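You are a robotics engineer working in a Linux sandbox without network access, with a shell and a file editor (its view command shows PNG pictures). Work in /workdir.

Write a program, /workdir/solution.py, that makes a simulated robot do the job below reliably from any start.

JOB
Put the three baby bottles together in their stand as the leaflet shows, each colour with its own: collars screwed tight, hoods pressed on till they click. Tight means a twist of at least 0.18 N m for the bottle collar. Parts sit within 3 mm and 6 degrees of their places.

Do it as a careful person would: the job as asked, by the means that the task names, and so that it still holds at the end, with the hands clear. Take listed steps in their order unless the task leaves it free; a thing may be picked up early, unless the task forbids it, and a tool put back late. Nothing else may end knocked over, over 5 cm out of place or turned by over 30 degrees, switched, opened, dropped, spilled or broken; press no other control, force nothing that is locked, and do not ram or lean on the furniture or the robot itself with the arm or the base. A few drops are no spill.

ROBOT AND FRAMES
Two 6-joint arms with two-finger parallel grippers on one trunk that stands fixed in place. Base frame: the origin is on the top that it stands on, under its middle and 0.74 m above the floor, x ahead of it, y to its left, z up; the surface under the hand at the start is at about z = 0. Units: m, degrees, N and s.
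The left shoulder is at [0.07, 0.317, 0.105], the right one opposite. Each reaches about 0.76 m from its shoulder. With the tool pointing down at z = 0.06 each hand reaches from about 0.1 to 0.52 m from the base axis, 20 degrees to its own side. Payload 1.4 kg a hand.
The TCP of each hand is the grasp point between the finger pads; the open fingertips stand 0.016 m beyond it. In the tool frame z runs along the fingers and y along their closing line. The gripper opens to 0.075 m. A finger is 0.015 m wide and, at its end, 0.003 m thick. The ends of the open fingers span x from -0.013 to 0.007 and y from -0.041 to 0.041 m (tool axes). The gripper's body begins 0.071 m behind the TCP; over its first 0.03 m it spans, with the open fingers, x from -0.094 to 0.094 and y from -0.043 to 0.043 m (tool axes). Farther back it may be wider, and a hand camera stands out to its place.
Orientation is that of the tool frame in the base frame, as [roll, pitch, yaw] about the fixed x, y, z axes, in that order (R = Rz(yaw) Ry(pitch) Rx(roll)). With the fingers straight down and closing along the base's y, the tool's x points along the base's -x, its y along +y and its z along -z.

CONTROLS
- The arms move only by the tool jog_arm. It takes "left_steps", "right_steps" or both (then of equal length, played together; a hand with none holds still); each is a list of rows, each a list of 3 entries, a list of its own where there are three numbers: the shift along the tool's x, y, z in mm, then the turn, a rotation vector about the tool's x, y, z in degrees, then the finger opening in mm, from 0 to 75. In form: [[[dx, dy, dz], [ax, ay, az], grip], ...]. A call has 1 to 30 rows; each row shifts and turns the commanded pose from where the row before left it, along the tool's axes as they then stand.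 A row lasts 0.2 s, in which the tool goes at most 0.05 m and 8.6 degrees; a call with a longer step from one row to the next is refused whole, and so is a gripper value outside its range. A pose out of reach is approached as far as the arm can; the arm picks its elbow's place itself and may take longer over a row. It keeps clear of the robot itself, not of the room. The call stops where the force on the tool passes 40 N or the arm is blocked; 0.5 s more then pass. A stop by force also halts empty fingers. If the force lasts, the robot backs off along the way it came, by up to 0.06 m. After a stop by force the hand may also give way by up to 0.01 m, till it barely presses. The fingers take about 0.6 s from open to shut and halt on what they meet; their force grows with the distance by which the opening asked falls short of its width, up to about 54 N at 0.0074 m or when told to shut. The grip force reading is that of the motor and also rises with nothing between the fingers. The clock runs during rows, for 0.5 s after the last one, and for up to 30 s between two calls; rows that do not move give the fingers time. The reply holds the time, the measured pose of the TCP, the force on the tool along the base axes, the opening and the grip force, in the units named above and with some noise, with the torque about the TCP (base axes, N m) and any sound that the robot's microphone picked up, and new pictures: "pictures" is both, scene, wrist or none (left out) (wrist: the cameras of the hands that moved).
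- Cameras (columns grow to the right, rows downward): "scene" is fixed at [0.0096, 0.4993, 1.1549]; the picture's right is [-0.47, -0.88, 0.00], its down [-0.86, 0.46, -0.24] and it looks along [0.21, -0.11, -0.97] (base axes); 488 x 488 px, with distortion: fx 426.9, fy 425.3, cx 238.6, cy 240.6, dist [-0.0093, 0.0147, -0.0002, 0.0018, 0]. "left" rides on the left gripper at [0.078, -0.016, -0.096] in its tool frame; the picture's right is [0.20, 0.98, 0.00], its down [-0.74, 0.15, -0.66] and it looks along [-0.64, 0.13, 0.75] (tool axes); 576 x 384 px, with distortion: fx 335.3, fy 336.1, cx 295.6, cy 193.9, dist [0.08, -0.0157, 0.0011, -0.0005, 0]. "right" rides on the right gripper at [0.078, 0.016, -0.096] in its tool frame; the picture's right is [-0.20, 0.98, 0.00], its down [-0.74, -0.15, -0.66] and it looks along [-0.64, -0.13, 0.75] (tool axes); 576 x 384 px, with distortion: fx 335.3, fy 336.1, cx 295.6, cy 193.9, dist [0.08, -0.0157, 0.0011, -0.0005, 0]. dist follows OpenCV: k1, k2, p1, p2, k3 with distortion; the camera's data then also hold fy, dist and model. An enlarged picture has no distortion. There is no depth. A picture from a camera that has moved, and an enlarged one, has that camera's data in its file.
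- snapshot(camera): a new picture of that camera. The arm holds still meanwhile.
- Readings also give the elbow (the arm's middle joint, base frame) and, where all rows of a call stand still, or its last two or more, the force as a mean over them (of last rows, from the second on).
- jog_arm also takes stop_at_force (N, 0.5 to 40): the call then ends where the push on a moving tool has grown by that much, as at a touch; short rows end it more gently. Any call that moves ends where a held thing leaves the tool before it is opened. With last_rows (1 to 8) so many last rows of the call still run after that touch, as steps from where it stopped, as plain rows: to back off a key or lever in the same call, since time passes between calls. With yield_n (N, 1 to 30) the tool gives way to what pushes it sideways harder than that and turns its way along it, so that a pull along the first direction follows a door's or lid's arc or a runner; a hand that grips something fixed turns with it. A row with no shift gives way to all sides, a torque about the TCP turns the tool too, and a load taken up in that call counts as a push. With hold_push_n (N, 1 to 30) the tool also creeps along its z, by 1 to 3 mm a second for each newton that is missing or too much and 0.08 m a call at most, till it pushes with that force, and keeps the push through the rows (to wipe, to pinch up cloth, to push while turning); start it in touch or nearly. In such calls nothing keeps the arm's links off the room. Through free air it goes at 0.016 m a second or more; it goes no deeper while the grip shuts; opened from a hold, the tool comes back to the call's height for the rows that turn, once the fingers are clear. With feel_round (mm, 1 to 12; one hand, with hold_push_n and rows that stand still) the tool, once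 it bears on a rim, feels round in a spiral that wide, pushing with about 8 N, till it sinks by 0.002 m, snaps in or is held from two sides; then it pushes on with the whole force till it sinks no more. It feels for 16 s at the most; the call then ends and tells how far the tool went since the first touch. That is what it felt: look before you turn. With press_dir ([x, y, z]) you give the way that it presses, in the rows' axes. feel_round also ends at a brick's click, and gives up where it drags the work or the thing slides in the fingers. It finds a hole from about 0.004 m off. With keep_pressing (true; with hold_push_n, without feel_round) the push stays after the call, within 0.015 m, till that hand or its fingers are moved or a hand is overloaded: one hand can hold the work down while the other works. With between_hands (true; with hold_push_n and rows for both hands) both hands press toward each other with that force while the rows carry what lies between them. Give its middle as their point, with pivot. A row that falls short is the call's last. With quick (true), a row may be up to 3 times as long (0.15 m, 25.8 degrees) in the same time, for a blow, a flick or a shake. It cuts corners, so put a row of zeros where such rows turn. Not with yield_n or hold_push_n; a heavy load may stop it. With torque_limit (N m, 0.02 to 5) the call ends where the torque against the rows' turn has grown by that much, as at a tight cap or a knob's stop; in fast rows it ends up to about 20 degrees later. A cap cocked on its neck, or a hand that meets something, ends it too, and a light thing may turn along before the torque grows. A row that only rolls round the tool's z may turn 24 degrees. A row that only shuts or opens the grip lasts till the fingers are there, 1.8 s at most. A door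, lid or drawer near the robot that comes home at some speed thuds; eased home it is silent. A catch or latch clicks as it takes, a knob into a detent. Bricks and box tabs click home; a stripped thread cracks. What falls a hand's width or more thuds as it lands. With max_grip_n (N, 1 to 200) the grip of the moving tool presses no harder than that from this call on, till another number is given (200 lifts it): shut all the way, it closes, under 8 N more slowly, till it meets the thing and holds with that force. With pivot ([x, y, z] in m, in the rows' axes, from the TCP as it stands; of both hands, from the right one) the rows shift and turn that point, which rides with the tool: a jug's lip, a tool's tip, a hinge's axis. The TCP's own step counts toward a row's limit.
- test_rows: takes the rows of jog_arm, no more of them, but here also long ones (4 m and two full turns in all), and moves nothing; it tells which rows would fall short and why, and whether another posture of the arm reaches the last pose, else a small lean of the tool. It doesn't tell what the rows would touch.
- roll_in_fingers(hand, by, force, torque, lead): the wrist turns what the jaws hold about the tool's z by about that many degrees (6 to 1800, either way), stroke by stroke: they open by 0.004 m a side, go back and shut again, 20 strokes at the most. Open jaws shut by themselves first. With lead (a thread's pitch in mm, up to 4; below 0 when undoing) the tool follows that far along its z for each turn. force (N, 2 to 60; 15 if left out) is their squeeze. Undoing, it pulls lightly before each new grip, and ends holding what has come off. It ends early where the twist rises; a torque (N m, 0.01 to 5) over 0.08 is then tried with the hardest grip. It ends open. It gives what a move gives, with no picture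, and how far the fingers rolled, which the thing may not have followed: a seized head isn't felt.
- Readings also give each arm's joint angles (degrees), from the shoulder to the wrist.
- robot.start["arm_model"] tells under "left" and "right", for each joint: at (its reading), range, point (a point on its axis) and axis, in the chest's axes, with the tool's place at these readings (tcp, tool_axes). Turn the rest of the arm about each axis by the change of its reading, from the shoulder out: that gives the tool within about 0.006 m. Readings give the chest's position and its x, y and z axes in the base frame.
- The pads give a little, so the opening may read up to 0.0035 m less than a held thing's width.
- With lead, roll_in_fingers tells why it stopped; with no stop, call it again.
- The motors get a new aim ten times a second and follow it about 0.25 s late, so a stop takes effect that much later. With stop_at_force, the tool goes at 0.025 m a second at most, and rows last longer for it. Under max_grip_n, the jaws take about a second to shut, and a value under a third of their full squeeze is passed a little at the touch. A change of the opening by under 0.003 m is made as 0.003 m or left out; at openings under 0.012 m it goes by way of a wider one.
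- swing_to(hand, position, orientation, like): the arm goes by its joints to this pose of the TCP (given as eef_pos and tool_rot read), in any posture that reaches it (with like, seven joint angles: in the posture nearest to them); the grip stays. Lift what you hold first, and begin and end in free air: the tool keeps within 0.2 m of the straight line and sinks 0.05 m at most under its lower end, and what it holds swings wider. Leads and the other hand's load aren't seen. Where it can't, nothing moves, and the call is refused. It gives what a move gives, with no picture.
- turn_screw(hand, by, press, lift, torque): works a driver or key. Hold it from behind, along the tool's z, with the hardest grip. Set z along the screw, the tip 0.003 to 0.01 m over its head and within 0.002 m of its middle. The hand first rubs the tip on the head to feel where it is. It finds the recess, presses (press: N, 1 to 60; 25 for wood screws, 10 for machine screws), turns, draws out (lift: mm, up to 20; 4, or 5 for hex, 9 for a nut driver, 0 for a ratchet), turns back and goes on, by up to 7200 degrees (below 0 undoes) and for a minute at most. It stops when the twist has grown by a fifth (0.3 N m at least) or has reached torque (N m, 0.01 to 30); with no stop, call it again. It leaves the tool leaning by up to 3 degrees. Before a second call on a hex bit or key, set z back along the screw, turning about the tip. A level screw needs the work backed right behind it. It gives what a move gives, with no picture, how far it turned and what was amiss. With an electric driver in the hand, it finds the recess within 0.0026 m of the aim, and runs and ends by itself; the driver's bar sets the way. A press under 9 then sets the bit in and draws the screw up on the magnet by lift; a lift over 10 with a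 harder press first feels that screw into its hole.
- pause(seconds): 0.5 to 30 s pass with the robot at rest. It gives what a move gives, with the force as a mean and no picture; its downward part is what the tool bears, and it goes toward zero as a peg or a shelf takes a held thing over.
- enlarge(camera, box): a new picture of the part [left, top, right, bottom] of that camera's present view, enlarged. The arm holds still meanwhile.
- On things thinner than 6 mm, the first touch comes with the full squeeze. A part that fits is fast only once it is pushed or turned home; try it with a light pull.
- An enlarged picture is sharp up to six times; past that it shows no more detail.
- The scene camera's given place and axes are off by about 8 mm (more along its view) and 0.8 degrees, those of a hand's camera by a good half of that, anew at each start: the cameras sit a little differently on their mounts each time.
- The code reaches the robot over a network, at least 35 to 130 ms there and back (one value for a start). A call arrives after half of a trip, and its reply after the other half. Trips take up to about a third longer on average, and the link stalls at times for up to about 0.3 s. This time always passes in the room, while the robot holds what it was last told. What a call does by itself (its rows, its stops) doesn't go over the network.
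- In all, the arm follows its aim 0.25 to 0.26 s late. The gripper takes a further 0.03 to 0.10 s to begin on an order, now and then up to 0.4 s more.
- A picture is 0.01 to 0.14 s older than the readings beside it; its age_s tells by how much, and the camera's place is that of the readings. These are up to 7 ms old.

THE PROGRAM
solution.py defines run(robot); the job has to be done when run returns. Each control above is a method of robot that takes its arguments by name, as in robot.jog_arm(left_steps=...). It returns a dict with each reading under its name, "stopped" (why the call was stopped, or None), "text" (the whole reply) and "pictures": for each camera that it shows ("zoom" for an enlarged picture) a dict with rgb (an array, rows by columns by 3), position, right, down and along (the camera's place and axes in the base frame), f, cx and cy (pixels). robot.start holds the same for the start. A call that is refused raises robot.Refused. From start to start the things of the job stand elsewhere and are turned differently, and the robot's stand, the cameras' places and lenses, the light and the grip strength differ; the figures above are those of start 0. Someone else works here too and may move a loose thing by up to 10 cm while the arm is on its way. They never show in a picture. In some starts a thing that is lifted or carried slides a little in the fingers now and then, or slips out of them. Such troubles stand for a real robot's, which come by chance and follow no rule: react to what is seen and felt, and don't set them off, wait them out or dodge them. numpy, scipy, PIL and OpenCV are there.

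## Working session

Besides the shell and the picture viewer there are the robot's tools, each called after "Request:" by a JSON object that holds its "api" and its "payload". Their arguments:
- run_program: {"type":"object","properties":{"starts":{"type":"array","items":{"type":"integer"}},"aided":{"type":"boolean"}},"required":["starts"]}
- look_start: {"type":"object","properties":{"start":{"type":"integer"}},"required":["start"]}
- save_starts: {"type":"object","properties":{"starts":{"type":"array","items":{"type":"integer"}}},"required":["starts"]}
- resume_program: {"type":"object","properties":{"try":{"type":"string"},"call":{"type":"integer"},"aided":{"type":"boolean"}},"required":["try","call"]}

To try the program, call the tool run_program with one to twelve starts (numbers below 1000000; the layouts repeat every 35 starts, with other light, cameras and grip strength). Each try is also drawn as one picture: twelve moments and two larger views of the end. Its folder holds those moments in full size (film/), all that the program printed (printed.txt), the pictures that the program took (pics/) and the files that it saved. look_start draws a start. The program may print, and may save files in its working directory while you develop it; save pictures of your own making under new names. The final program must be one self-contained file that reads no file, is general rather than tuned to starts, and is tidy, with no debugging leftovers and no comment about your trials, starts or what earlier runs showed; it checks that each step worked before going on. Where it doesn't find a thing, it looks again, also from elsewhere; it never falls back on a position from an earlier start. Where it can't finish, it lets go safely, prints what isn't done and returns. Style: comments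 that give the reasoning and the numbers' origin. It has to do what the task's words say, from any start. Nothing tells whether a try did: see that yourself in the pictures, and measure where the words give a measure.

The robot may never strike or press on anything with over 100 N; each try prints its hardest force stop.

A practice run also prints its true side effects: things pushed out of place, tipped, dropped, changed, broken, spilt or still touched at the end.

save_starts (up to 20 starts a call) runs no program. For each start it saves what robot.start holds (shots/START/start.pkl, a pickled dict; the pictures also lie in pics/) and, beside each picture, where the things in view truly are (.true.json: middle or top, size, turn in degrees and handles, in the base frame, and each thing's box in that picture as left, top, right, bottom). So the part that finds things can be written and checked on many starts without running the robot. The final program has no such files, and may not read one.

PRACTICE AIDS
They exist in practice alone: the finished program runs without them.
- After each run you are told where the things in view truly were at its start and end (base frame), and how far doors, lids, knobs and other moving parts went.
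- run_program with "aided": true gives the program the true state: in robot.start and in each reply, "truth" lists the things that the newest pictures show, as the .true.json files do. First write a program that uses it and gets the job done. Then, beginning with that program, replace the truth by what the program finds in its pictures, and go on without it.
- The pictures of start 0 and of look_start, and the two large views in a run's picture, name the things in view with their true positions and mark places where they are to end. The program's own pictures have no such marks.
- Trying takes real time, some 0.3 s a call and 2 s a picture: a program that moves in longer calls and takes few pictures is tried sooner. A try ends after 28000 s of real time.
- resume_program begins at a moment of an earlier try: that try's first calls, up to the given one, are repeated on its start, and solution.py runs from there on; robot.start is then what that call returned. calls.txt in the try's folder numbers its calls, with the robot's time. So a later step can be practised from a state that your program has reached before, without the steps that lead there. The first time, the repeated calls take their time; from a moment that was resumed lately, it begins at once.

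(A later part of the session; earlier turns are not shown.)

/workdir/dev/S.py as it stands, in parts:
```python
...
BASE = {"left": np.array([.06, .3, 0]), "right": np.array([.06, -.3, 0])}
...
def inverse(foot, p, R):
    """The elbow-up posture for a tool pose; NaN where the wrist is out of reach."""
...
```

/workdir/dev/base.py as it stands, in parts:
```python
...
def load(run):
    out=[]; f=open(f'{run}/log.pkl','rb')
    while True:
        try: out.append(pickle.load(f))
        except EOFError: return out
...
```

```bash
cd /workdir && cat src/45_arm.py
```

```text
# ------------------------------------------------------------------------------ driving an arm

# Measured on the joints: their stiffness (N m/rad), how far friction makes each trail its aim
# (a little under the mean, so as never to overdo it), and the most that it is off in free air.
STIFFNESS = np.array([350, 350, 350, 20, 12, 10])
FRICTION = rad([.03, .13, .1, .42, .36, .44])
SLOP = rad([.7, .8, 1, 1.4, 1, 1.1])


class Arm:
    """One arm. Poses and postures are the true ones, that is the readings put right by `faults`."""

    def __init__(self, robot, side):
        self.robot, self.side = robot, side
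        self.faults = np.zeros(len(FAULT_SPREAD))
        self.faults[PLAY] = USUAL_PLAY
        self.slack = np.zeros(6)                    # which flank of its play each joint rests on
        self.drag = np.zeros(6)                     # which way its motor pulls against friction
        self.grip, self.heard, self.halt, self.wood = OPEN, "", None, None
        self.load, self.gripped = None, None        # the held part, and its pose when it was gripped
        self.goal, self.shunned = None, []          # the posture that it works at, and those that led to trouble
        self.read(robot.start)
        self.aim = self.motors.copy()               # the posture that the motors were last given
        p, R = forward(BASE[side], self.motors)
        place, axes = camera_pose(robot.start["pictures"][side])
        self.mount = R.T @ (place - p), R.T @ axes

    def read(self, reply):
        self.reply = reply
        self.heard += str(reply.get("heard") or "")
        j = self.reading("joint angles")
        self.motors = rad([j[0], j[1], j[3], j[4], j[5] - 90, j[6]])
        if self.side == "left":
            self.motors *= [-1, 1, 1, 1, -1, -1]
        # The pose is given more finely than the joint angles are.
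        fine = inverse(BASE[self.side], self.reading("eef_pos"),
                       Rotation.from_euler("xyz", rad(self.reading("tool_rot"))).as_matrix())
        if abs(fine - self.motors).max() < .003:
            self.motors = fine
        self.opening = float(self.reading("opening"))

    def reading(self, name):
        return np.array(self.reply[f"{self.side}_{name}"])

    def posture(self):
        return self.motors + joint_error(self.motors, self.slack, self.faults)

    def foot(self, faults=None):
        return BASE[self.side] + (self.faults if faults is None else faults)[..., FOOT]

    def pose(self):
        return forward(self.foot(), self.posture())

    def camera(self, faults=None):
        """The camera's true place and axes on the tool."""
        faults = self.faults if faults is None else faults
        return self.mount[0] + faults[..., MOUNT_SHIFT], turn(faults[..., MOUNT_TURN]) @ self.mount[1]

    def snapshot(self):
        return View(self, self.robot.snapshot(camera=self.side)["pictures"][self.side])

    def motors_for(self, q):
        return q - joint_error(q - self.faults[OFFSET], 0, self.faults)

    def leeway(self, q):
        """How far (rad) each posture of a stack is from the ends of the joints; -1 if there is none."""
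        m = q - self.faults[OFFSET]
        room = np.minimum(m - LOWEST[self.side], HIGHEST[self.side] - m)
        room[..., 2] = np.minimum(room[..., 2], m[..., 2] - FOREARM_BEND - rad(12))     # arm stretched
        return np.nan_to_num(room.min(-1), nan=-1)

    def balls(self):
        return hand_balls(self.side, max(self.opening, self.grip), self.load)

    def play(self, aims, rest=2, **options):
        """Send the motors through these postures; True if nothing stopped them."""
        way, before = [self.aim], self.motors
        for aim in aims:
            if np.isnan(aim).any():
                raise Trouble(f"the {self.side} arm does not reach")
            way += list(steps_between(way[-1], aim, .048, rad(8.3)))
        way = np.array(way + rest * way[-1:])
        p, R = forward(0, way)
        back = R[:-1].swapaxes(1, 2)
        rows = [[shift.tolist(), angle.tolist(), 1000 * self.grip] for shift, angle in
                zip(1000 * apply(back, np.diff(p, axis=0)), deg(turn_of(back @ R[1:])))]
        for first in range(0, len(rows), 30):
            try:
                self.read(self.robot.jog_arm(**{f"{self.side}_steps": rows[first:first + 30]}, **options))
            except self.robot.Refused as refusal:
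                self.aim = way[first]
                raise Trouble(f"the robot refused a move: {refusal}")
            self.halt = self.reply["stopped"] or "out of reach" * ("out of reach" in self.reply["text"])
            if self.halt:
                break
        if "row's line" in self.halt:               # after a touch the aim stays on the way, else it is the posture
            way = np.linspace(way[:-1], way[1:], 16, axis=1).reshape(-1, 6)
            way = way[:1 + norm(forward(0, way)[0] - forward(0, self.motors)[0], axis=1).argmin()]
        elif self.halt:
            way = self.motors[None]
        for step in np.diff(way, axis=0):
            self.drag = np.clip(self.drag + step / FRICTION, -1, 1)
        self.aim, self.drag = way[-1], self.drag * (len(way) > 1)
        # A joint rests on the flank that its last sizeable move pushed it to.
        way = np.array([before, *way[1:]])
        for j in range(6):
            far = np.nonzero(abs(way[:, j] - self.motors[j]) > SLOP[j])[0]
            moved = self.motors[j] - way[far[-1] if len(far) else 0, j]
            self.slack[j] = np.clip(self.slack[j] - moved / rad(.12), -1, 1)
        return not self.halt

    def expect(self, through):
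        if not through:
            raise Trouble(f"the {self.side} arm was {self.halt}")

    def follow(self, corners):
        """Go through true postures in free air, each joint straight from one to the next."""
        aims = [self.aim]
        for q in corners:
            aims += list(steps_between(aims[-1], self.motors_for(q), .046, rad(8)))
        # Half steps at both ends keep the start and the stop soft.
        if len(aims) > 3:
            aims = [aims[0], .6 * aims[0] + .4 * aims[1], *aims[1:-1], .3 * aims[-2] + .7 * aims[-1], aims[-1]]
        self.expect(self.play(aims[1:]))
        self.rebase()

    def rebase(self):
        """Rows are steps from an aim that no reading tells, and a stop blurs it. In free air it leads
        the motors by about their friction, so the idea of it is drawn that way."""
        self.aim = self.aim - .6 * (self.aim - self.motors - FRICTION * self.drag)

    def slide(self, p, R, step=.015, **options):
        """Move straight to a pose, `step` in each row; True if nothing stopped it."""
        now, (p0, R0) = self.posture(), self.pose()
        w = turn_of(R @ R0.T)
        t = np.linspace(0, 1, int(max(norm(p - p0) / step, norm(w) / min(6 * step, .12))) + 2)[1:, None]
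        q = inverse(self.foot(), p0 + t * (p - p0), turn(t * w) @ R0)
        if self.leeway(q).min() < -.02:
            raise Trouble(f"the {self.side} arm does not reach")
        # The motors' lag behind their aim is carried along, or the tool would swerve by as much,
        # and a joint that turns back first has to cross its friction and its play.
        lag, sense = self.aim - self.motors_for(now), np.sign(np.diff(q, axis=0, prepend=now[None]))
        crossing = FRICTION * (sense - self.drag) + self.faults[PLAY] * (sense + self.slack)
        lag = lag + t * (np.clip(lag, -SLOP, SLOP) - lag) + crossing * ramp(abs(q - now), rad(.03), rad(.15))
        return self.play(self.motors_for(q) + lag, **options)

    def settle(self, p, R, within=.0009, tries=4):
        """Slide to a pose again and again, till the readings say that the tool is there. Every move
        lands some 0.4 mm off at random, so the height, which matters least, is judged mildly."""
        for _ in range(tries):
            now, R_now = self.pose()
            if norm((now - p) * [1, 1, .4]) < within and norm(turn_of(R_now.T @ R)) < 20 * within:
                break
            self.expect(self.slide(p, R, .012, rest=1))

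    def yielding(self, q, point, force):
        """How far the joints give in these postures while a point on the tool pushes down. Aiming
        beyond by just that makes the push upright; a deeper aim alone would push along the hand."""
        p, R = forward(self.foot(), q)
        return -force * jacobian(self.foot(), q, p + R @ point)[..., 2] / STIFFNESS

    def set_grip(self, opening, force=200):
        """The jaws may begin late and overshoot on rubber, so this waits till they stand still."""
        self.grip = opening
        self.play([], max_grip_n=force)
        for _ in range(3):
            before = self.opening
            if opening > .02 and abs(before - opening) < .002:
                break
            self.play([], rest=1)
            if abs(before - self.opening) < .0005:
                break
```

```bash
cd /workdir && cat src/40_plan.py
```

```text
# ------------------------------------------------------------------------------ keeping clear
# The hand is a heap of balls in tool axes, the things in the room are cylinders.

LINK = .045                                         # half the thickness of the arm's links
PARKED = {"left": rad([75, -25, 105, 80, 0, 0]), "right": rad([-75, -25, 105, 80, 0, 0])}     # folded, facing out


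def link_balls(foot, q):
    """Both sides of the shoulder, points along the upper arm and the forearm, the wrist, and the motor
    that stands 9 cm out from it."""
    points, axes, _ = chain(foot, q)
    along = np.array([.25, .5, .75, 1])[:, None]
    balls = [points[..., 1:2, :] + [[-.02], [.02]] * axes[..., 1:2, :]]
    balls += [points[..., i, None, :] * (1 - along) + points[..., i + 1, None, :] * along for i in (1, 2)]
    return np.concatenate(balls + [points[..., 4:5, :] - [[0], [.06]] * axes[..., 4:5, :]], -2)


def guarded(gap):
    """What a gap to the robot itself is worth: its own guard now and then stops a move up to 3 cm short."""
    return gap - .012 * ramp(gap, .006, .03)


class Room:
    """What an arm has to keep clear of: things, pegs (x, y), rods of the robot (end, end, radius), the
    leaflet (x of its foot, least and most y), the wall on the right (its y) and all below the floor."""

    def __init__(self, things, pegs, rods, leaflet, wall, floor):
        rows = [(*t.at((low + high) / 2000), *t.axis, r / 1000, (high - low) / 2000)
                for t in things for r, low, high in BULK[t.kind]]
        rows += [(*peg, PEG_TOP / 2, *UP, PEG_RADIUS + .002, PEG_TOP / 2) for peg in pegs]
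        rows += [(*(a + b) / 2, *unit(b - a), r, norm(b - a) / 2) for a, b, r in rods]
        self.of_robot = np.arange(len(rows)) >= len(rows) - len(rods)
        self.solids, self.leaflet, self.wall, self.floor = np.array(rows), leaflet, wall, floor

    def gap(self, points, radii, most=.035):
        """The least free space (up to `most`) round each set of balls in a stack; not the floor's."""
        x_foot, y_low, y_high = self.leaflet
        x, y, z = np.moveaxis(points, -1, 0)
        # The leaflet leans back by 30 degrees and is 0.27 m high; the back wall is 0.17 m behind its foot.
        gaps = np.maximum(np.maximum((x_foot - x) * .87 + z * .5, z - .28), np.maximum(y_low - y, y - y_high))
        gaps = np.minimum(gaps, np.minimum(x_foot + .15 - x, y - self.wall))
        gaps = np.minimum(gaps - radii, most).reshape(-1)
        flat, radii = points.reshape(-1, 3), np.broadcast_to(radii, x.shape).reshape(-1)
        reach = np.hypot(self.solids[:, 6], self.solids[:, 7]) + most + .012
        near = ((self.solids[:, :3] > flat.min(0) - LINK - reach[:, None])
                & (self.solids[:, :3] < flat.max(0) + LINK + reach[:, None])).all(1)
        solids, reach = self.solids[near], reach[near]
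        apart = (flat * flat).sum(1)[:, None] - 2 * flat @ solids[:, :3].T + (solids[:, :3] ** 2).sum(1)
        i, j = np.nonzero(apart < (reach + radii[:, None]) ** 2)
        v, solid = flat[i] - solids[j, :3], solids[j]
        h = (v * solid[:, 3:6]).sum(1)
        out, over = np.sqrt(np.maximum(apart[i, j] - h * h, 0)) - solid[:, 6], abs(h) - solid[:, 7]
        d = np.minimum(np.maximum(out, over), 0) + np.hypot(np.maximum(out, 0), np.maximum(over, 0)) - radii[i]
        np.minimum.at(gaps, i, np.where(self.of_robot[near][j], guarded(d), d))
        return gaps.reshape(x.shape).min(-1)

    def gap_at(self, foot, q, balls):
        """Free space round arm and hand in each of these postures, also to the floor and the arm itself."""
        if len(q) > 200:
            return np.r_[self.gap_at(foot, q[:200], balls), self.gap_at(foot, q[200:], balls)]
        p, R = forward(foot, q)
        hand, links = p[:, None] + balls[:, :3] @ R.swapaxes(1, 2), link_balls(foot, q)
        own = np.min([norm(hand - links[:, k, None], axis=-1) for k in range(5)], 0) - .05 - balls[:, 3]
        links = links[:, 4:]
        # The fingertips have to come down to the table; `ease` sees to it that they stay above.
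        low = hand[..., 2] + .02 * (norm(balls[:, :3], axis=1) < .06)
        height = np.minimum((low - balls[:, 3]).min(1), links[..., 2].min(1) - LINK) - self.floor
        around = self.gap(np.concatenate([hand, links], 1), np.r_[balls[:, 3], [LINK] * links.shape[1]])
        return np.min([guarded(own).min(1), height, around], 0)


def steps_between(q0, q1, shift, angle):
    """Postures on the joints' straight way, no farther apart than a shift and a turn of the tool."""
    fine = np.linspace(0, 1, 25)
    p, R = forward(0, q0 + fine[:, None] * (q1 - q0))
    cost = np.maximum(norm(np.diff(p, axis=0), axis=1) / shift,
                      norm(turn_of(R[:-1].swapaxes(1, 2) @ R[1:]), axis=1) / angle)
    cost = np.r_[0, np.cumsum(np.maximum(cost, abs(q1 - q0).max() / 24 / (1.5 * angle)) + 1e-9)]
    t = np.interp(np.linspace(0, cost[-1], int(cost[-1]) + 2), cost, fine)
    return q0 + t[1:, None] * (q1 - q0)


def route(arm, q1, room, margin=.025):
    """Corners of a way with `margin` of free space; near its ends, with what the ends have."""
    q0, foot, balls = arm.posture(), arm.foot(), arm.balls()
    ends = room.gap_at(foot, np.array([q0, q1]), balls)
    tips = forward(foot, np.array([q0, q1]))[0]

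    def clear(a, b):
        q = steps_between(a, b, .015, .1)
        away = norm(forward(foot, q)[0][:, None] - tips, axis=-1)
        needed = np.minimum((ends - .002 + .2 * away).min(1), margin)
        return all((room.gap_at(foot, q[i::3], balls) >= needed[i::3]).all() for i in range(min(3, len(q))))

    if clear(q0, q1):
        return [q1]
    # Corners are drawn round the straight way, with the arm more or less folded and raised.
    along, folded, stray = CHANCE.uniform(size=(3, 1000, 1))
    corners = q0 + np.clip(1.4 * along - .2, 0, 1) * (q1 - q0)
    corners += folded ** 2 * (PARKED[arm.side] - corners) * [0, 1, 1, .5, 0, 0]
    corners += stray * CHANCE.normal([0, -.2, -.15, -.1, 0, 0], [.25, .35, .35, .4, .25, .25], corners.shape)
    corners = corners[arm.leeway(corners) > .05]
    corners = corners[room.gap_at(foot, corners, balls) > margin]
    detours = norm(corners - q0, axis=1) + norm(corners - q1, axis=1)
    trees = [[q0]], [[q1]]                          # the free ways found so far from either end
    for q in corners[np.argsort(detours + CHANCE.exponential(.3, len(corners)))][:200]:
        ways = []
        for tree in trees:
            near = sorted(tree[1:], key=lambda way: norm(way[-1] - q) + .3 * len(way))[:2]
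            ways.append(next((way + [q] for way in tree[:1] + near if clear(way[-1], q)), []))
            tree += [ways[-1]] * bool(ways[-1])
        if all(ways):
            return ways[0][1:] + ways[1][-2::-1]
    if margin > .02:
        return route(arm, q1, room, .012)
    raise Trouble(f"no free way for the {arm.side} arm")
```

```bash
cd /workdir && cmp solution.py old/solution_run038.py && echo same; ls -la v/c.png; cat src/47_hold.py
```

```text
same
-rw-r--r-- 1 agent agent 770362 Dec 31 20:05 v/c.png


# ------------------------------------------------------------------------------ ways to hold a part
# A grip is the part's pose in tool axes. The jaws close across its axis, which passes between the
# pads at `height` and is leant against the tool by some angle: at 0 the tool comes straight from
# above, at positive leans its camera hangs low beside the part and sees it from the side.

Handling = namedtuple("Handling", "heights force leans best seat clear entry drop")
# heights: where it may be gripped (m); the first is the place from which it is put in its seat.
# force: of the grip (N), gentle on rubber and thin plastic.
# leans, best: the leans (degrees) at which the part is put in its seat, and the one preferred.
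# seat: its foot's height over the ring's or bottle's. Over that seat: the height at which it clears
# what stands there, at which it enters its close fit, and at which it is let go (below 0: pushed).
# The fingertips stand up to 9 mm below a vent's flange, so it is let go before they meet the
# bottle's mouth, and its cone guides it in.
HANDLING = {"bottle": Handling((.068, .045, .016), 20, (10, 60), 18, .001, .036, .022, -.002),
            "vent": Handling((.075, .036), 15, (-70, 70), 35, .0405, .078, .014, .01),
            "teat": Handling((.031,), 12, (10, 50), 25, .1195, .018, .004, 0),
            "collar": Handling((.0135, .005), 30, (10, 45), 25, .1045, .059, .0175, -.002),
            "hood": Handling((.028,), 20, (10, 50), 25, .118, .046, .007, -.003)}
PADS = np.array([-.002, 0, .007])                   # the middle of the fingers' flat ends
TIPS = np.array([.005, 0, .016])                    # their leading edge
SPARE = .017                                        # the jaws open this much wider than the part
LIFT = .05                                          # parts are neared and lifted over this height
AZIMUTHS = rad(np.arange(0, 360, 10))
FEASIBLE = .15                                      # see `ease`: 1.5 degrees of joint, 2 mm of space


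def grip_on(part, lean, height=None, pads=PADS):
    axis = about(1, rad(lean)) @ -UP
    return Thing(part.kind, part.colour, pads - (height or HANDLING[part.kind].heights[0]) * axis, axis)


def lean_of(grip):
    return deg(np.arctan2(-grip.axis[0], -grip.axis[2]))


def height_of(grip):
    return (PADS - grip.place) @ grip.axis


def width_of(grip):
    bulk = BULK[grip.kind]
    return 2 * next((r for r, _, top in bulk if 1000 * height_of(grip) < top), bulk[-1][0]) / 1000


def lowest_finger(R, opening):
    """How far the fingers reach below the TCP."""
    balls = FINGER_BALLS + [0, opening / 2, 0, 0]
    return (balls[:, 3] + abs(R[..., 2, 1:2]) * balls[:, 1] - R[..., 2, ::2] @ balls[:, :3:2].T).max(-1)


def tool_for(grip, place, axis, R):
    """The tool's pose, turned as little from R as may be, that has the gripped part at this pose."""
    R = swing(R @ grip.axis, axis) @ R
    return place - R @ grip.place, R


def upward(R):
    """The nearest way to straight up that leaves a part midway between open jaws."""
    return unit(UP - R[..., 1] * R[..., 2:, 1])


def ease(arm, room, grip, places, axes, rise, opening=None):
    """How easily the hand has this grip on a part at these poses, and `rise` above them, for each
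    turn round the part's axis: 1 with 10 degrees of each joint and 15 mm of space to spare, 0 with
    none. Returns that and the tool's axes."""
    R = frame(axes)[:, None] @ about(2, AZIMUTHS) @ swing(grip.axis, UP)
    p = places[:, None] - R @ grip.place
    postures = [inverse(arm.foot(), p + lift * upward(R), R) for lift in (0, rise)]
    score = np.minimum(*map(arm.leeway, postures)) / rad(10)
    score = np.minimum(score, (.6 - abs(R[..., 2, 1])) / .15)       # jaws within 35 degrees of level
    opening = width_of(grip) + SPARE if opening is None else opening
    shut = hand_balls(arm.side, width_of(grip))[:2 * len(FINGER_BALLS)]      # nothing else may come between
    # Where the fingers would reach below the part they can grip it up to 5 mm higher.
    bottoms = np.array([[Thing(grip.kind, None, *pose).lowest()[2]] for pose in zip(places, axes)])
    score = np.minimum(score, (p[..., 2] - lowest_finger(R, opening) - bottoms + .006) / .006)
    hands = np.r_[hand_balls(arm.side, opening), shut], hand_balls(arm.side, opening, grip if rise > .02 else None)
    for q, balls in zip(postures, hands):
        possible = score > FEASIBLE
        if possible.any():
            gaps = room.gap_at(arm.foot(), q[possible], balls)
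            score[possible] = np.minimum(score[possible], gaps / .015)
    for q in arm.shunned:
        halved = np.minimum(score, (np.minimum(score, 1) + FEASIBLE) / 2)
        score = np.where(norm(postures[1] - q, axis=-1) < .4, halved, score)
    # Among easy ones, the roomier is taken, with level jaws, a straight wrist and an elbow not quite folded.
    elbow, wrist = np.nan_to_num(postures[0][..., 2]), np.nan_to_num(postures[0][..., 4])
    folded = ramp(elbow, rad(130), rad(150))
    liking = .05 * np.minimum(score, 2) - .3 * abs(R[..., 2, 1]) - .1 * abs(wrist) - .2 * folded
    return np.clip(score, 0, 1) * (1 + liking), R


def lookouts(arm):
    """Postures, drawn at random, in which the camera looks down past raised fingers."""
    q = CHANCE.uniform(rad([-110, -35, 50, 25, -55, -110]), rad([110, 55, 135, 82, 55, 110]), (60000, 6))
    p, R = forward(arm.foot(), q)
    eye, looking = p + R @ arm.mount[0], R @ arm.mount[1][:, 2]
    return q[(looking[:, 2] < -.45) & (p[:, 2] > .16) & (eye[:, 2] > .19) & (eye[:, 2] < .38)][:2500]
```

View /workdir/v/c.png

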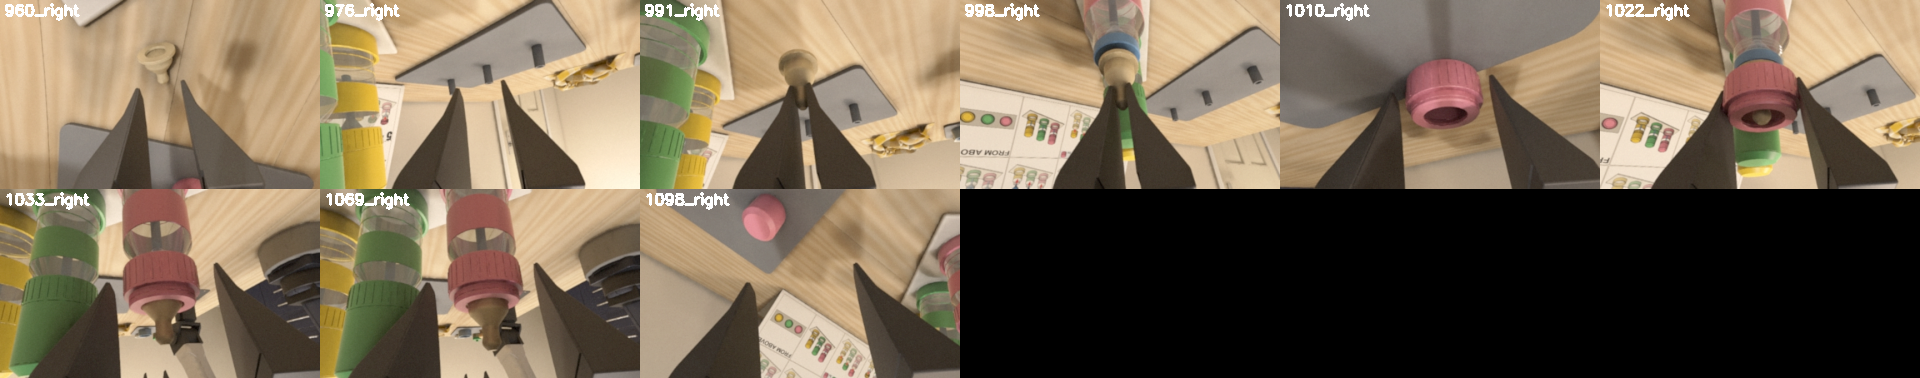

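```bash
cd /workdir; ls dev; cat dev/mk.py; cat dev/seq.py
```

```text
S.py
__pycache__
aims.py
audit.py
base.py
cache.py
cl.py
ed.py
ends.py
err.py
exp
fing.py
hello.py
kin0.py
lk.py
mk.py
mont.py
moved.py
msgs.py
ov.py
plan.py
plan2.py
plan3.py
pp.sh
prof.py
reach.py
replay.py
sees.py
seq.py
stiff.py
stops.py
sv.py
t.py
t2.py
tb.py
tb.sh
tb_make.py
tb_show.py
teat_make.py
teat_show.py
teat_test.py
tr.sh
truths.py
tx.py
vis0.py
wrap.py
xp.py
import glob,sys,re
s=''.join(open(f).read() for f in sorted(glob.glob('/workdir/src/*.py')))
open('/workdir/dev/S.py','w').write(s)
if sys.argv[1:2]==['dev']:
    for x in sys.argv[2:]: s+='\n'+open(f'/workdir/dev/exp/{x}.py').read()
    open('/workdir/solution.py','w').write("import os\nos.environ['OMP_NUM_THREADS']=os.environ['OPENBLAS_NUM_THREADS']='1'\nSOURCE=r'''"+s+"'''\n"+'''import sys,types; sys.path.insert(0,'/workdir/dev')
import wrap
def run(robot):
    open('S.py','w').write(SOURCE); S=types.ModuleType('S'); exec(compile(SOURCE,'S.py','exec'),S.__dict__); wrap.run(S,robot)
''')
if sys.argv[1:]==['final']: open('/workdir/solution.py','w').write(s)
import sys,glob,os
import numpy as np, cv2
from PIL import Image
d,a,b=f'/workdir/runs/{sys.argv[1]}',int(sys.argv[2]),int(sys.argv[3]); step=int(sys.argv[4]) if len(sys.argv)>4 else 1
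out=sys.argv[5] if len(sys.argv)>5 else 'a'
fs=sorted([f for f in glob.glob(d+'/pics/*.png') if 'scene' not in f and a<=int(os.path.basename(f).split('_')[0])<=b],key=lambda f:int(os.path.basename(f).split('_')[0]))[::step]
t=[]
for f in fs:
    im=cv2.resize(np.array(Image.open(f).convert('RGB'))[:340],(320,189),interpolation=cv2.INTER_AREA)
    im=np.uint8(np.clip((im/255.)**.75*255,0,255)).copy()
    cv2.putText(im,os.path.basename(f)[:-4],(4,15),0,.5,(255,255,255),2); t.append(im)
while len(t)%6: t.append(t[0]*0)
Image.fromarray(np.vstack([np.hstack(t[i:i+6]) for i in range(0,len(t),6)])).save(f'/workdir/v/{out}.png'); print(len(fs))
```

```bash
cd /workdir && cat src/50_job.py; sed -n 250,298p src/60_job.py
```

```text
# ------------------------------------------------------------------------------ looking about

class Scout:
    """Moves the arms through the room and keeps the picture of it up to date."""

    def __init__(self, robot):
        self.arms = [Arm(robot, side) for side in SIDES]
        self.world, self.table = World(self.arms), Table()
        self.lookouts = {arm: lookouts(arm) for arm in self.arms}
        self.open_view = {arm: View(arm, robot.start["pictures"][arm.side]) for arm in self.arms}
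        self.busy, self.eyes, self.stacks = None, [], {}
        # Till the survey knows better, a standing bottle may be anywhere and the walls are near.
        self.pegs, self.leaflet, self.wall, self.floor = [], (.45, -1, 1), -.6, .125
        self.area = np.stack(np.meshgrid(np.arange(.02, .64, .04), np.arange(-.84, .9, .04), [.02]), -1).reshape(-1, 3)

    def room(self, arm, but=()):
        """The room as this arm finds it, with the other one parked."""
        other = self.arms[arm is self.arms[0]]
        (joints, axes, _), tip = chain(other.foot(), PARKED[other.side]), forward(other.foot(), PARKED[other.side])[0]
        rods = [(0 * UP, UP, .045), (0 * UP, .14 * UP, .07), (joints[4], tip, .1)]      # the camera's mast; that hand
        rods += [(base, base + .1 * UP, LINK) for base in BASE.values()]
        rods += [(joints[1] - .055 * axes[1], joints[1] + .055 * axes[1], .05)]
        rods += [(a, b, .055) for a, b in zip(joints[1:4], joints[2:5])]
        things = [t for t in self.world.things if not t.holder and t not in but]
        return Room(things, self.pegs, rods, self.leaflet, self.wall, self.floor)

    def park(self):
        if self.busy:
            self.busy.follow(route(self.busy, PARKED[self.busy.side], self.room(self.busy)))
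        self.busy = None

    def go(self, arm, q):
        if arm is not self.busy:
            self.park()
        self.busy = arm
        arm.follow(route(arm, q, self.room(arm)))

    def look(self, arm):
        covered = [part for stack in self.stacks.values() for part in stack[2:-1]]
        return self.world.study(arm.snapshot().developed(), covered)

    def face(self, arms, points, need, thing=None):
        """Bring a camera to where it shows the most of the points, each counted by its need, and from
        another side than the last looks. Returns that arm; the need of what it shows is cut."""
        choices = []
        for arm in arms:
            q, view, room = self.lookouts[arm], self.open_view[arm], self.room(arm, [thing])
            (p, R), (place, axes) = forward(arm.foot(), q), arm.camera()
            eyes = p + R @ place
            rays = np.float32(points[need > .01]) - np.float32(eyes[:, None])
            local = rays @ np.float32(R @ axes)
            clearing = cv2.distanceTransform(np.uint8(~view.finger_mask()), cv2.DIST_L2, 0)
            shows = ramp(sample(clearing, view.pixel(local)) * local[..., 2] / view.f, .012, .05 if thing else .035)
            shows *= ramp(-norm(rays, axis=-1), -.55, -.15 if thing else -.3)
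            gain = shows @ need[need > .01] / (1 + .08 * norm(q - arm.posture(), axis=1))
            gain *= 1 if arm is self.busy else .6   # changing arms takes a while
            for eye in self.eyes[-8:]:
                gain *= .3 + .7 * ramp(norm(eyes - eye, axis=1), .03, .14)
            if thing:                               # neither end on nor grazing
                slant = deg(np.arccos(abs(unit(rays[:, 0]) @ thing.axis)))
                gain *= ramp(slant, 5, 35) * ramp(-unit(rays[:, 0])[:, 2], .2, .6)
            best = np.argsort(-gain * (arm.leeway(q) > .03))[:400]
            best = best[room.gap_at(arm.foot(), q[best], hand_balls(arm.side, OPEN)) > .03]
            if thing and len(best):
                sight = eyes[best, None] + rays[best] * np.linspace(.3, .92, 12)[:, None]
                gain[best] *= .3 + .7 * ramp(room.gap(sight, 0), .005, .025)
            choices += [(gain[i], arm, q[i], eyes[i], shows[i]) for i in best]
        for _, arm, q, eye, shows in sorted(choices, key=lambda choice: -choice[0])[:1]:
            self.eyes.append(eye)
            arm.grip = OPEN
            self.go(arm, q)
            need[need > .01] *= 1 - .6 * shows
            return arm
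        raise Trouble("no place to look from")

    def inspect(self, thing, arm=None):
        arm = arm or min(self.arms, key=lambda a: norm(thing.place - a.foot()) - .08 * (a is self.busy))
        return self.look(self.face([arm], thing.middle()[None], np.ones(1), thing))

    def best(self, colour, kind):
        """The loose things of a sort, the surest first."""
        things = [t for t in self.world.things if (t.colour, t.kind) == (colour, kind) and not t.seated]
        return sorted(things, key=lambda t: -min(t.credit, 1.3 * SURE) - t.best)

    def survey(self):
        """Calibrate both arms, and find the stand, the parts and what else is in the way."""
        for arm in self.arms:
            # The wrist is near the end of its range, so the hand leans outward as it rises.
            (p, R), pitch_axis = arm.pose(), chain(0, arm.posture())[1][1]
            arm.slide(p + (.2 - p[2]) * UP, turn(rad(-22) * pitch_axis) @ R, .03)
            arm.follow([PARKED[arm.side]])
        views, (x, y, _) = [], self.area.T
        for arm in self.arms:
            need, own = 1. * (x > .15) * (x < .52) * (abs(y - arm.foot()[1] / 3) < .33), []
            while len(own) < 6:
                own.append(self.face([arm], self.area, need).snapshot())
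            arm.wood = wood_tint(own)
            self.world.learn_mount(own)
            for view in own:
                self.world.study(view.developed())
            views += own

        def sweep(need, enough, most):
            for _ in range(most):
                if enough():
                    break
                doubtful = [t.middle() for t in self.world.things if t.credit < SURE]
                points, needs = np.array([*self.area, *doubtful]), np.r_[need, [6] * len(doubtful)]
                arm = self.face(self.arms, points, needs)
                views.append(arm.snapshot())
                self.world.study(views[-1].developed())
                need[:] = np.maximum(needs[:len(need)], .02 * (need > 0))

        rings = {(colour, "ring") for colour in COLOURS}
        sweep(1. * (x > .15) * (abs(y) < .45), lambda: not rings & self.world.missing(), 20)
        if rings & self.world.missing():
            raise Trouble("the stand was not found")
        self.stacks = {colour: self.best(colour, "ring")[:1] for colour in COLOURS}
        for ring, in self.stacks.values():
            ring.seated = True
        # The boards lie on either side of the stand, the leaflet behind it, a wall beyond the right board.
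        middle = np.mean([ring.place[1] for ring, in self.stacks.values()])
        self.wall, self.leaflet = min(middle - .75, -.6), (.45, middle - .31, middle + .31)
        self.area = self.area[abs(y - middle - .02) < .58]
        need = 1. * (norm(self.area[:, None] - list(BASE.values()), axis=-1).min(1) > .09)
        sweep(need, lambda: (need > .45).mean() < .04 and not self.world.missing(), 45)
        for view in views:
            self.table.add(view.developed())
        self.leaflet = self.world.leaflet = self.table.leaflet(middle)
        self.world.weed()
        sweep(need, lambda: not self.world.missing(), 15)
        self.pegs, self.floor = self.table.pegs(self.world.things, self.leaflet), BOARD
        for thing in [t for t in self.world.things if t.credit <= SURE and not t.seated]:
            if (thing.colour, thing.kind) not in self.world.missing():
                self.world.remove(thing)

    def find(self, colour, kind, skip=0):
        """A loose part of this sort, just seen from near by. One that is gone is sought where it
        was first, and then all over the table."""
        need = np.full(len(self.area), .05)
        for _ in range(30):
            parts = self.best(colour, kind)
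            if not parts:
                for place in self.world.last_seen.pop((colour, kind), []):
                    need += np.exp(-norm(self.area[:, :2] - place[:2], axis=1) ** 2 / .12 ** 2)
                need /= need.max()
                self.look(self.face(self.arms, self.area, need))
                continue
            part = parts[skip % len(parts)]
            score = self.inspect(part).get(part)
            if score is None:
                part.credit -= .15
            unsure = self.world.two_faced(part) and part.sense < (.15 if kind == "bottle" else .08)
            if score and part in self.world.things and part.credit > SURE and not unsure:
                return part
        raise Trouble(f"no {colour} {kind} found")
        self.watch(arm)

    def watch(self, arm, stack=()):
        """Look at the held part, which may have slid in the fingers, and at the stack below it. All
        pictures show the part alike and share their errors, so each starts from the grip as taken."""
        part = arm.load
        for shift, tilt in ((.0015, 4), (.006, 12)):
            if not self.holds(arm, arm.gripped):
                raise Trouble(f"the {part} has slipped")
            self.world.renew(part, arm.gripped, np.array([shift, .0007, shift]), rad(tilt), arm)
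            shown = self.look(arm)
            if shown.get(part) != 0:
                break
        if tilt > 4 and (shown.get(part) or 0) > .7:
            arm.gripped = copy(part)
        if stack and shown.get(part) == 0:
            raise Trouble(f"the {part} does not lie in the fingers as it did")
        if stack and stack[-1].credit < 0 and not shown.get(stack[-1]):
            raise Trouble(f"the {stack[-1]} is no longer where it was")

    def release(self, arm, place, axis):
        """The held part is expected to come to rest like this."""
        part, arm.load = arm.load, None
        self.world.renew(part, Thing(part.kind, part.colour, place, axis), .003, rad(6))
        part.credit, part.best, part.sense = 1.9 * SURE, 0, .15

    def let_go(self, arm, place, axis, rise):
        self.release(arm, place, axis)
        arm.set_grip(width_of(arm.gripped) + SPARE)
        self.lift(arm, rise)

    def set_down(self, arm, stack):
        part = arm.load
        worth, place, axis, R = self.relay(arm, part, part, self.relays(part, stack))
        if worth <= 0:
            raise Trouble(f"no place to put the {part} down")
        self.hover(arm, *tool_for(part, place, axis, R), LIFT)
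        self.watch(arm)
        p, R = tool_for(part, place, axis, R)
        p[2] = max(p[2], lowest_finger(R, arm.opening + SPARE) + .002)
        arm.settle(p + .012 * UP, R, .0015, 3)
        self.lower(arm, p - .0015 * UP, R, .004, 6)
        down = part.carried(*arm.pose())
        if axis[2] < .9:
            self.world.dropped.add((part.colour, part.kind))
        if axis[2] > .5:
            down.place[2], down.axis = down.lowest()[2], UP
        self.let_go(arm, down.place, down.axis, LIFT + .02)
        self.look(arm)
```

```bash
cd /workdir && cat dev/wrap.py; ls dev/exp; cat > /tmp/cp.py <<'E'
import sys,glob,os,json
import numpy as np
sys.path.insert(0,'/workdir/dev')
import S
d=f'/workdir/runs/{sys.argv[1]}'; a,b=int(sys.argv[2]),int(sys.argv[3])
fs=sorted([f for f in glob.glob(d+'/pics/*.json') if 'scene' not in f],key=lambda f:int(os.path.basename(f).split('_')[0]))
for f in fs:
    n=int(os.path.basename(f).split('_')[0]); side='left' if 'left' in f else 'right'
    if not a<=n<=b: continue
    c=json.load(open(f)); Rc=np.array([c['right'],c['down'],c['along']]).T
    s=1 if side=='left' else -1
    M=np.array([[.2*s,.98,0],[-.74,.15*s,-.66],[-.64,.13*s,.75]]).T
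    U,_,V=np.linalg.svd(Rc@M.T); R=U@V; p=np.array(c['position'])-R@[.078,-.016*s,-.096]
    q=S.inverse(S.BASE[side],p,R)
    print(n,side,p.round(3),np.degrees(q).round(0))
E
python3 /tmp/cp.py 038_start2021 420 505; echo; python3 /tmp/cp.py 038_start2021 800 990; python3 dev/seq.py 038_start2021 800 975 1 c
```

```text
"dev wrapper: logs calls, sightings and truth comparisons"
import os,sys,time,traceback,pickle,builtins
import numpy as np
from base import Log
HALF=dict(bottle=.055,vent=.0415,teat=.0185,collar=.0135,hood=.0235,ring=.0115)
def plain(t): return (t.kind,t.colour,t.place.copy(),t.axis.copy(),t.dent.copy())
def instrument(S,r,out,looks):
    np.set_printoptions(precision=2,suppress=True,linewidth=220)
    import cv2; cv2.setNumThreads(1)
    G={}
    def w(*a): out.write(f'[{r.n} {r.last["time_s"]:.0f}s] '+' '.join(map(str,a))+'\n'); out.flush()
    def pr(*a):
        w(*a)
        if str(a[0]).startswith(('trouble','given','not done')):
            G['troubles']=G.get('troubles',0)+1
            if G['troubles']<3 and str(a[0]).startswith('trouble'): builtins.print(r.n,str(a[0])[9:90])
    S.print=pr
    def truth(t):
        p=t.carried(*t.holder.pose()) if t.holder else t; c=p.at(HALF[t.kind])
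        o=[x for x in r.last.get('truth',[]) if x['name'].split()[-1]==t.kind]
        if not o: return ''
        x=min(o,key=lambda x:S.norm(x['centre']-c)); e=(c-x['centre'])*1000
        return f' e({e[0]:.1f},{e[1]:.1f},{e[2]:.1f}) t{S.deg(np.arccos(p.axis[2])):.0f}/{x.get("tilt",0)}' if S.norm(e)<60 else ''
    fit=S.fit; track=S.World.track; study=S.World.study
    def fit_(view,guess,cov,others=(),*a):
        s=fit(view,guess,cov,others,*a); G.setdefault('fits',[]).append((guess,s,others)); G.setdefault('covs',[]).append(cov); return s
    def track_(self,view,thing):
        G['fits']=[]; G['covs']=[]; s=track(self,view,thing); G['seen'].append((thing,s,*G['fits'][0])); g,f,o=G['fits'][0]
        G['rec'].append(dict(guess=plain(g),cov=G['covs'][0],fit=f and plain(f.thing),score=f and f.score,share=f and f.share,others=[plain(x) for x in o],res=s,held=bool(thing.holder),seated=thing.seated)); return s
    def study_(self,view,*a):
        G['seen']=[]; G['rec']=[]; before=list(self.things); shown=study(self,view,*a); f=sys._getframe(1); names=[]
        while f and len(names)<4 and f.f_code.co_name not in('assemble','run'): names.append(f.f_code.co_name); f=f.f_back
        w('  look',view.arm.side[0],view.n if view.n!=r.n else '','<'.join([x for x in names[1:] if x not in('g','add_part')][:2]),' '.join(f'{t.colour[0]}{t.kind[0]}{"*"*bool(t.holder)}{s.score*100:.0f}/{s.share*10:.0f}{"" if sc else "!" if sc==0 else "?"}'+(truth(t) if (t.holder or t is G.get("part") or t is G.get("top")) and t in self.things else '') for t,sc,g,s,o in G['seen'] if s and s.share>.25),
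          *[f'+{t}{t.middle()}' for t in self.things if t not in before],*[f'-{t}' for t in before if t not in self.things])
        a=view.arm; pickle.dump(dict(n=view.n,side=a.side,faults=a.faults,mount=a.mount,wood=a.wood,motors=view.motors,slack=view.slack,opening=view.opening,rec=G['rec'],where=names[1:],things=[(plain(t),t.holder and t.holder.side,t.seated,t.credit) for t in self.things]),looks); looks.flush()
        return shown
    vi=S.View.__init__
    def vi_(self,*a): vi(self,*a); self.n=r.n
    S.View.__init__=vi_
    play=S.Arm.play
    def play_(self,aims,*a,**k):
        aims=list(aims); rec=dict(side=self.side,n=r.n+1,aim0=self.aim.copy(),m0=self.motors.copy(),aims=np.array(aims),k=k,by=sys._getframe(1).f_code.co_name,rest=k.get('rest',2))
        x=play(self,aims,*a,**k); rec.update(aim1=self.aim.copy(),m1=self.motors.copy(),ok=x,F=self.reading('ft_force')); pickle.dump(rec,plays); plays.flush()
        if 'torque_limit' in k: w('  turn F',rec['F'],'T',self.reading('ft_torque'),'STOP'*('torque' in self.halt) or self.halt[:60],self.heard[-40:])
        if rec['by']=='push_down' and k.get('rest')==3: w('  press F',rec['F'],self.halt[:60],self.heard[-40:])
        return x
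    S.Arm.play=play_; plays=open(os.path.dirname(os.path.abspath(looks.name))+'/plays.pkl','wb')
    route=S.route
    def route_(arm,q1,room,*a):
        t=time.process_time(); ok=False
        try: x=route(arm,q1,room,*a); ok=x; return x
        finally:
            t=time.process_time()-t
            if not ok or len(ok)>1: pickle.dump(dict(n=r.n,side=arm.side,q0=arm.posture(),q1=q1,foot=arm.foot(),balls=arm.balls(),faults=arm.faults,room=room.__dict__,way=ok,t=t),open('routes.pkl','ab'))
    S.route=route_
    S.fit=fit_; S.World.track=track_; S.World.study=study_
    def trace(name,fn):
        f=getattr(S.Job,name)
        def g(self,*a,**k):
            t=time.process_time(); G['job']=self; fn(self,a,None); x=f(self,*a,**k); fn(self,a,(x,time.process_time()-t)); return x
        setattr(S.Job,name,g)
    def cg(s,a,x):
        G['part']=a[0]; G['top']=a[1][-1]
        if x and x[0]: (arm,grip,R),t=x; w('grip',a[0],a[0].middle(),'axis',a[0].axis,arm.side,'lean',round(S.lean_of(grip)),'h',round(1000*S.height_of(grip)),'q',S.deg(S.inverse(arm.foot(),*S.tool_for(grip,a[0].place,a[0].axis,R))).round(),f'{t:.1f}s')
    trace('choose_grip',cg)
    trace('choose_push',lambda s,a,x: x and w('nudge',a[0],a[0].middle(),'axis',a[0].axis,x[0][0].side,'from',x[0][2],'to',x[0][3],'z',x[0][1][:,2],f'{x[1]:.1f}s'))
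    trace('push_down',lambda s,a,x: x or a[0].seated or w('tap',a[0]))
    trace('back_out',lambda s,a,x: w('back_out',a[0].pose()[0]))
    trace('put',lambda s,a,x: x or w('put',a[0].load,'lean',round(S.lean_of(a[0].load)),'open',a[0].opening,'q',S.deg(S.inverse(a[0].foot(),*S.tool_for(a[0].load,S.seat_of(a[1],a[0].load.kind),S.UP,a[2]))).round()))
    trace('set_down',lambda s,a,x: x or w('set_down',a[0].load))
    def lg(s,a,x):
        if not x: p,R=a[0].pose(); l=a[0].load; w('let_go off',(p+R@l.place-a[1])*1000,'F',a[0].reading('ft_force'),(a[0].reply['stopped'] or '')[:50])
    trace('let_go',lg)
    def st(s,a,x):
        G['part']=a[0]
        if x: base=S.base_of(a[1],a[0].kind); w('sits',x[0],(a[0].middle()-base.at(S.HANDLING[a[0].kind].seat+S.MIDDLE[a[0].kind]))*1000,'tilt',round(S.deg(np.arccos(a[0].axis[2])),1))
    trace('sits',st)
    def cs(s,a,x):
        G['part']=a[0][-1]
        if x: w('stroke',x[0][0].side,round(S.lean_of(x[0][1])),S.deg(x[0][2]))
    trace('choose_stroke',cs)
    trace('survey',lambda s,a,x: x and w('survey',f'{x[1]:.0f}s cpu','leaflet',np.array(s.leaflet),'pegs',np.array(s.pegs).ravel(),'missing',s.world.missing(),len(s.world.things)))
    trace('survey',lambda s,a,x: x and pickle.dump(dict(means=[np.float16(s.table.mean(i)) for i in range(3)],leaflet=s.leaflet,pegs=s.pegs,things=[plain(t) for t in s.world.things]),open('table.pkl','wb')))
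    return G
def run(S,robot):
    r=Log(robot); t0=time.time(); out=open('trace.txt','w'); G=instrument(S,r,out,open('looks.pkl','wb'))
    try: S.run(r)
    except Exception: traceback.print_exc(file=out); traceback.print_exc(limit=-3,file=sys.stdout)
    import resource; j=G.get('job'); print('END',j and [j.stage(s) for s in j.stacks.values()],'MB',resource.getrusage(0).ru_maxrss//1024,'troubles',G.get('troubles',0),'calls',r.n,'robot',round(r.last['time_s']),'wall',round(time.time()-t0),'cpu',round(time.process_time()))
drop.py
escape.py
guard.py
noise.py
poke.py
squash.py
teats.pkl
420 left [0.073 0.189 0.087] [-72.   1. 124.  83.   6.  -8.]
428 left [0.151 0.06  0.192] [-50. -24. 115.  68.  15. -93.]
430 left [0.073 0.19  0.086] [-72.   1. 124.  83.   6.  -8.]
438 left [0.222 0.167 0.175] [  8. -24. 133.  72.  51. -64.]
440 left [0.073 0.189 0.086] [-72.   1. 124.  83.   6.  -8.]
448 left [0.17  0.011 0.173] [-51.  -2. 101.  72.  20. -89.]
462 right [ 0.229 -0.325  0.166] [-11. -31. 117.  81. -17. -81.]
465 left [ 0.234 -0.235  0.097] [-73.  42.  60.  40.  -5.  -6.]
468 left [ 0.235 -0.238  0.028] [-73.  44.  72.  25.  -6.  -6.]
473 left [ 0.235 -0.238  0.093] [-73.  42.  60.  39.  -6.  -6.]
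475 left [ 0.33  -0.01   0.208] [-49.  19.  65.  69.   1.   2.]
478 left [ 0.326 -0.013  0.189] [-50.  17.  72.  64.   1.   2.]
480 left [ 0.326 -0.011  0.15 ] [-49.  15.  83.  55.   1.   2.]
482 left [ 0.327 -0.011  0.151] [-49.  15.  83.  55.   1.   3.]
486 left [ 0.327 -0.011  0.199] [-49.  17.  70.  66.   1.   3.]
489 right [ 0.36  -0.253  0.17 ] [ -8.  -8. 107.  56. -24.  28.]
491 right [ 0.438 -0.241  0.094] [  8.  24.  82.  71. -16. -75.]
494 right [ 0.439 -0.242  0.022] [  9.  27.  94.  56. -15. -76.]
498 right [ 0.437 -0.242  0.092] [  9.  24.  81.  72. -15. -76.]
501 right [0.39  0.042 0.211] [48. 31. 47. 70. 10. 17.]
503 right [0.397 0.041 0.189] [47. 32. 50. 68. 10. 17.]
505 right [0.397 0.041 0.153] [47. 30. 62. 59. 10. 18.]

809 left [0.227 0.102 0.235] [-21. -13. 103.  80.  33. -75.]
824 left [0.128 0.109 0.257] [-45. -33. 105.  79.  17. -68.]
836 left [0.225 0.07  0.165] [-25.  -1. 112.  72.  40. -75.]
845 right [ 0.188 -0.013  0.171] [ 67.   5.  88.  75. -10. -53.]
849 left [0.092 0.111 0.179] [-40. -23. 122.  76.  43. -21.]
851 left [0.152 0.059 0.194] [-50. -23. 115.  68.  15. -93.]
861 left [0.09  0.093 0.176] [-39.  -7. 121.  81.  53. -17.]
871 left [0.167 0.014 0.173] [-51.  -3. 103.  71.  19. -88.]
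886 left [0.283 0.156 0.216] [  1. -22. 122.  65.  45. -98.]
898 left [0.22  0.063 0.22 ] [-30.  -8. 101.  78.  32. -86.]
907 left [0.252 0.129 0.173] [-47. -15. 107.  78.   6. 109.]
912 right [ 0.14  -0.047  0.196] [65. -5. 94. 76. -8. 16.]
915 left [0.222 0.166 0.176] [  8. -25. 134.  71.  51. -64.]
918 right [0.083 0.156 0.071] [ 83.  23.  92.  35. -16. -24.]
921 right [0.078 0.16  0.022] [ 84.  27.  98.  25. -17. -25.]
927 right [0.079 0.166 0.091] [ 84.  23.  88.  37. -17. -24.]
929 right [ 0.35  -0.153  0.088] [ 30.  -4. 119.  38.  14.  29.]
935 right [ 0.354 -0.151  0.088] [ 30.  -4. 119.  36.  14.  29.]
937 right [ 0.348 -0.137  0.197] [ 12. -25. 129.  30. -21.  88.]
939 right [ 0.347 -0.145  0.086] [25. 21. 89. 71.  0. 29.]
942 right [ 0.348 -0.147  0.016] [ 25.  24. 101.  55.   2.  28.]
946 right [ 0.347 -0.145  0.085] [25. 20. 90. 70.  2. 29.]
948 right [ 0.339 -0.167  0.086] [ 18.   9. 104.  68.   2.  89.]
956 right [ 0.342 -0.166  0.086] [ 18.   9. 104.  67.   2.  89.]
958 right [ 0.348 -0.253  0.178] [-19. -11. 118.  61. -39.  88.]
960 right [ 0.345 -0.165  0.086] [  8.  13. 104.  67. -18.  79.]
963 right [ 0.343 -0.17   0.015] [  7.  20. 113.  53. -18.  77.]
969 right [ 0.339 -0.168  0.085] [  8.  13. 104.  68. -19.  78.]
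971 right [0.241 0.066 0.115] [ 64.  -2. 120.  14.   2.   5.]
976 right [0.248 0.066 0.113] [ 63.   1. 115.  18.   2.   6.]
979 left [0.169 0.167 0.164] [-40. -32. 119.  72.   4. -27.]
982 right [0.236 0.042 0.108] [62. 11. 97. 46. -1.  1.]
985 right [0.235 0.044 0.039] [ 63.  15. 109.  31.   0.   2.]
29
```

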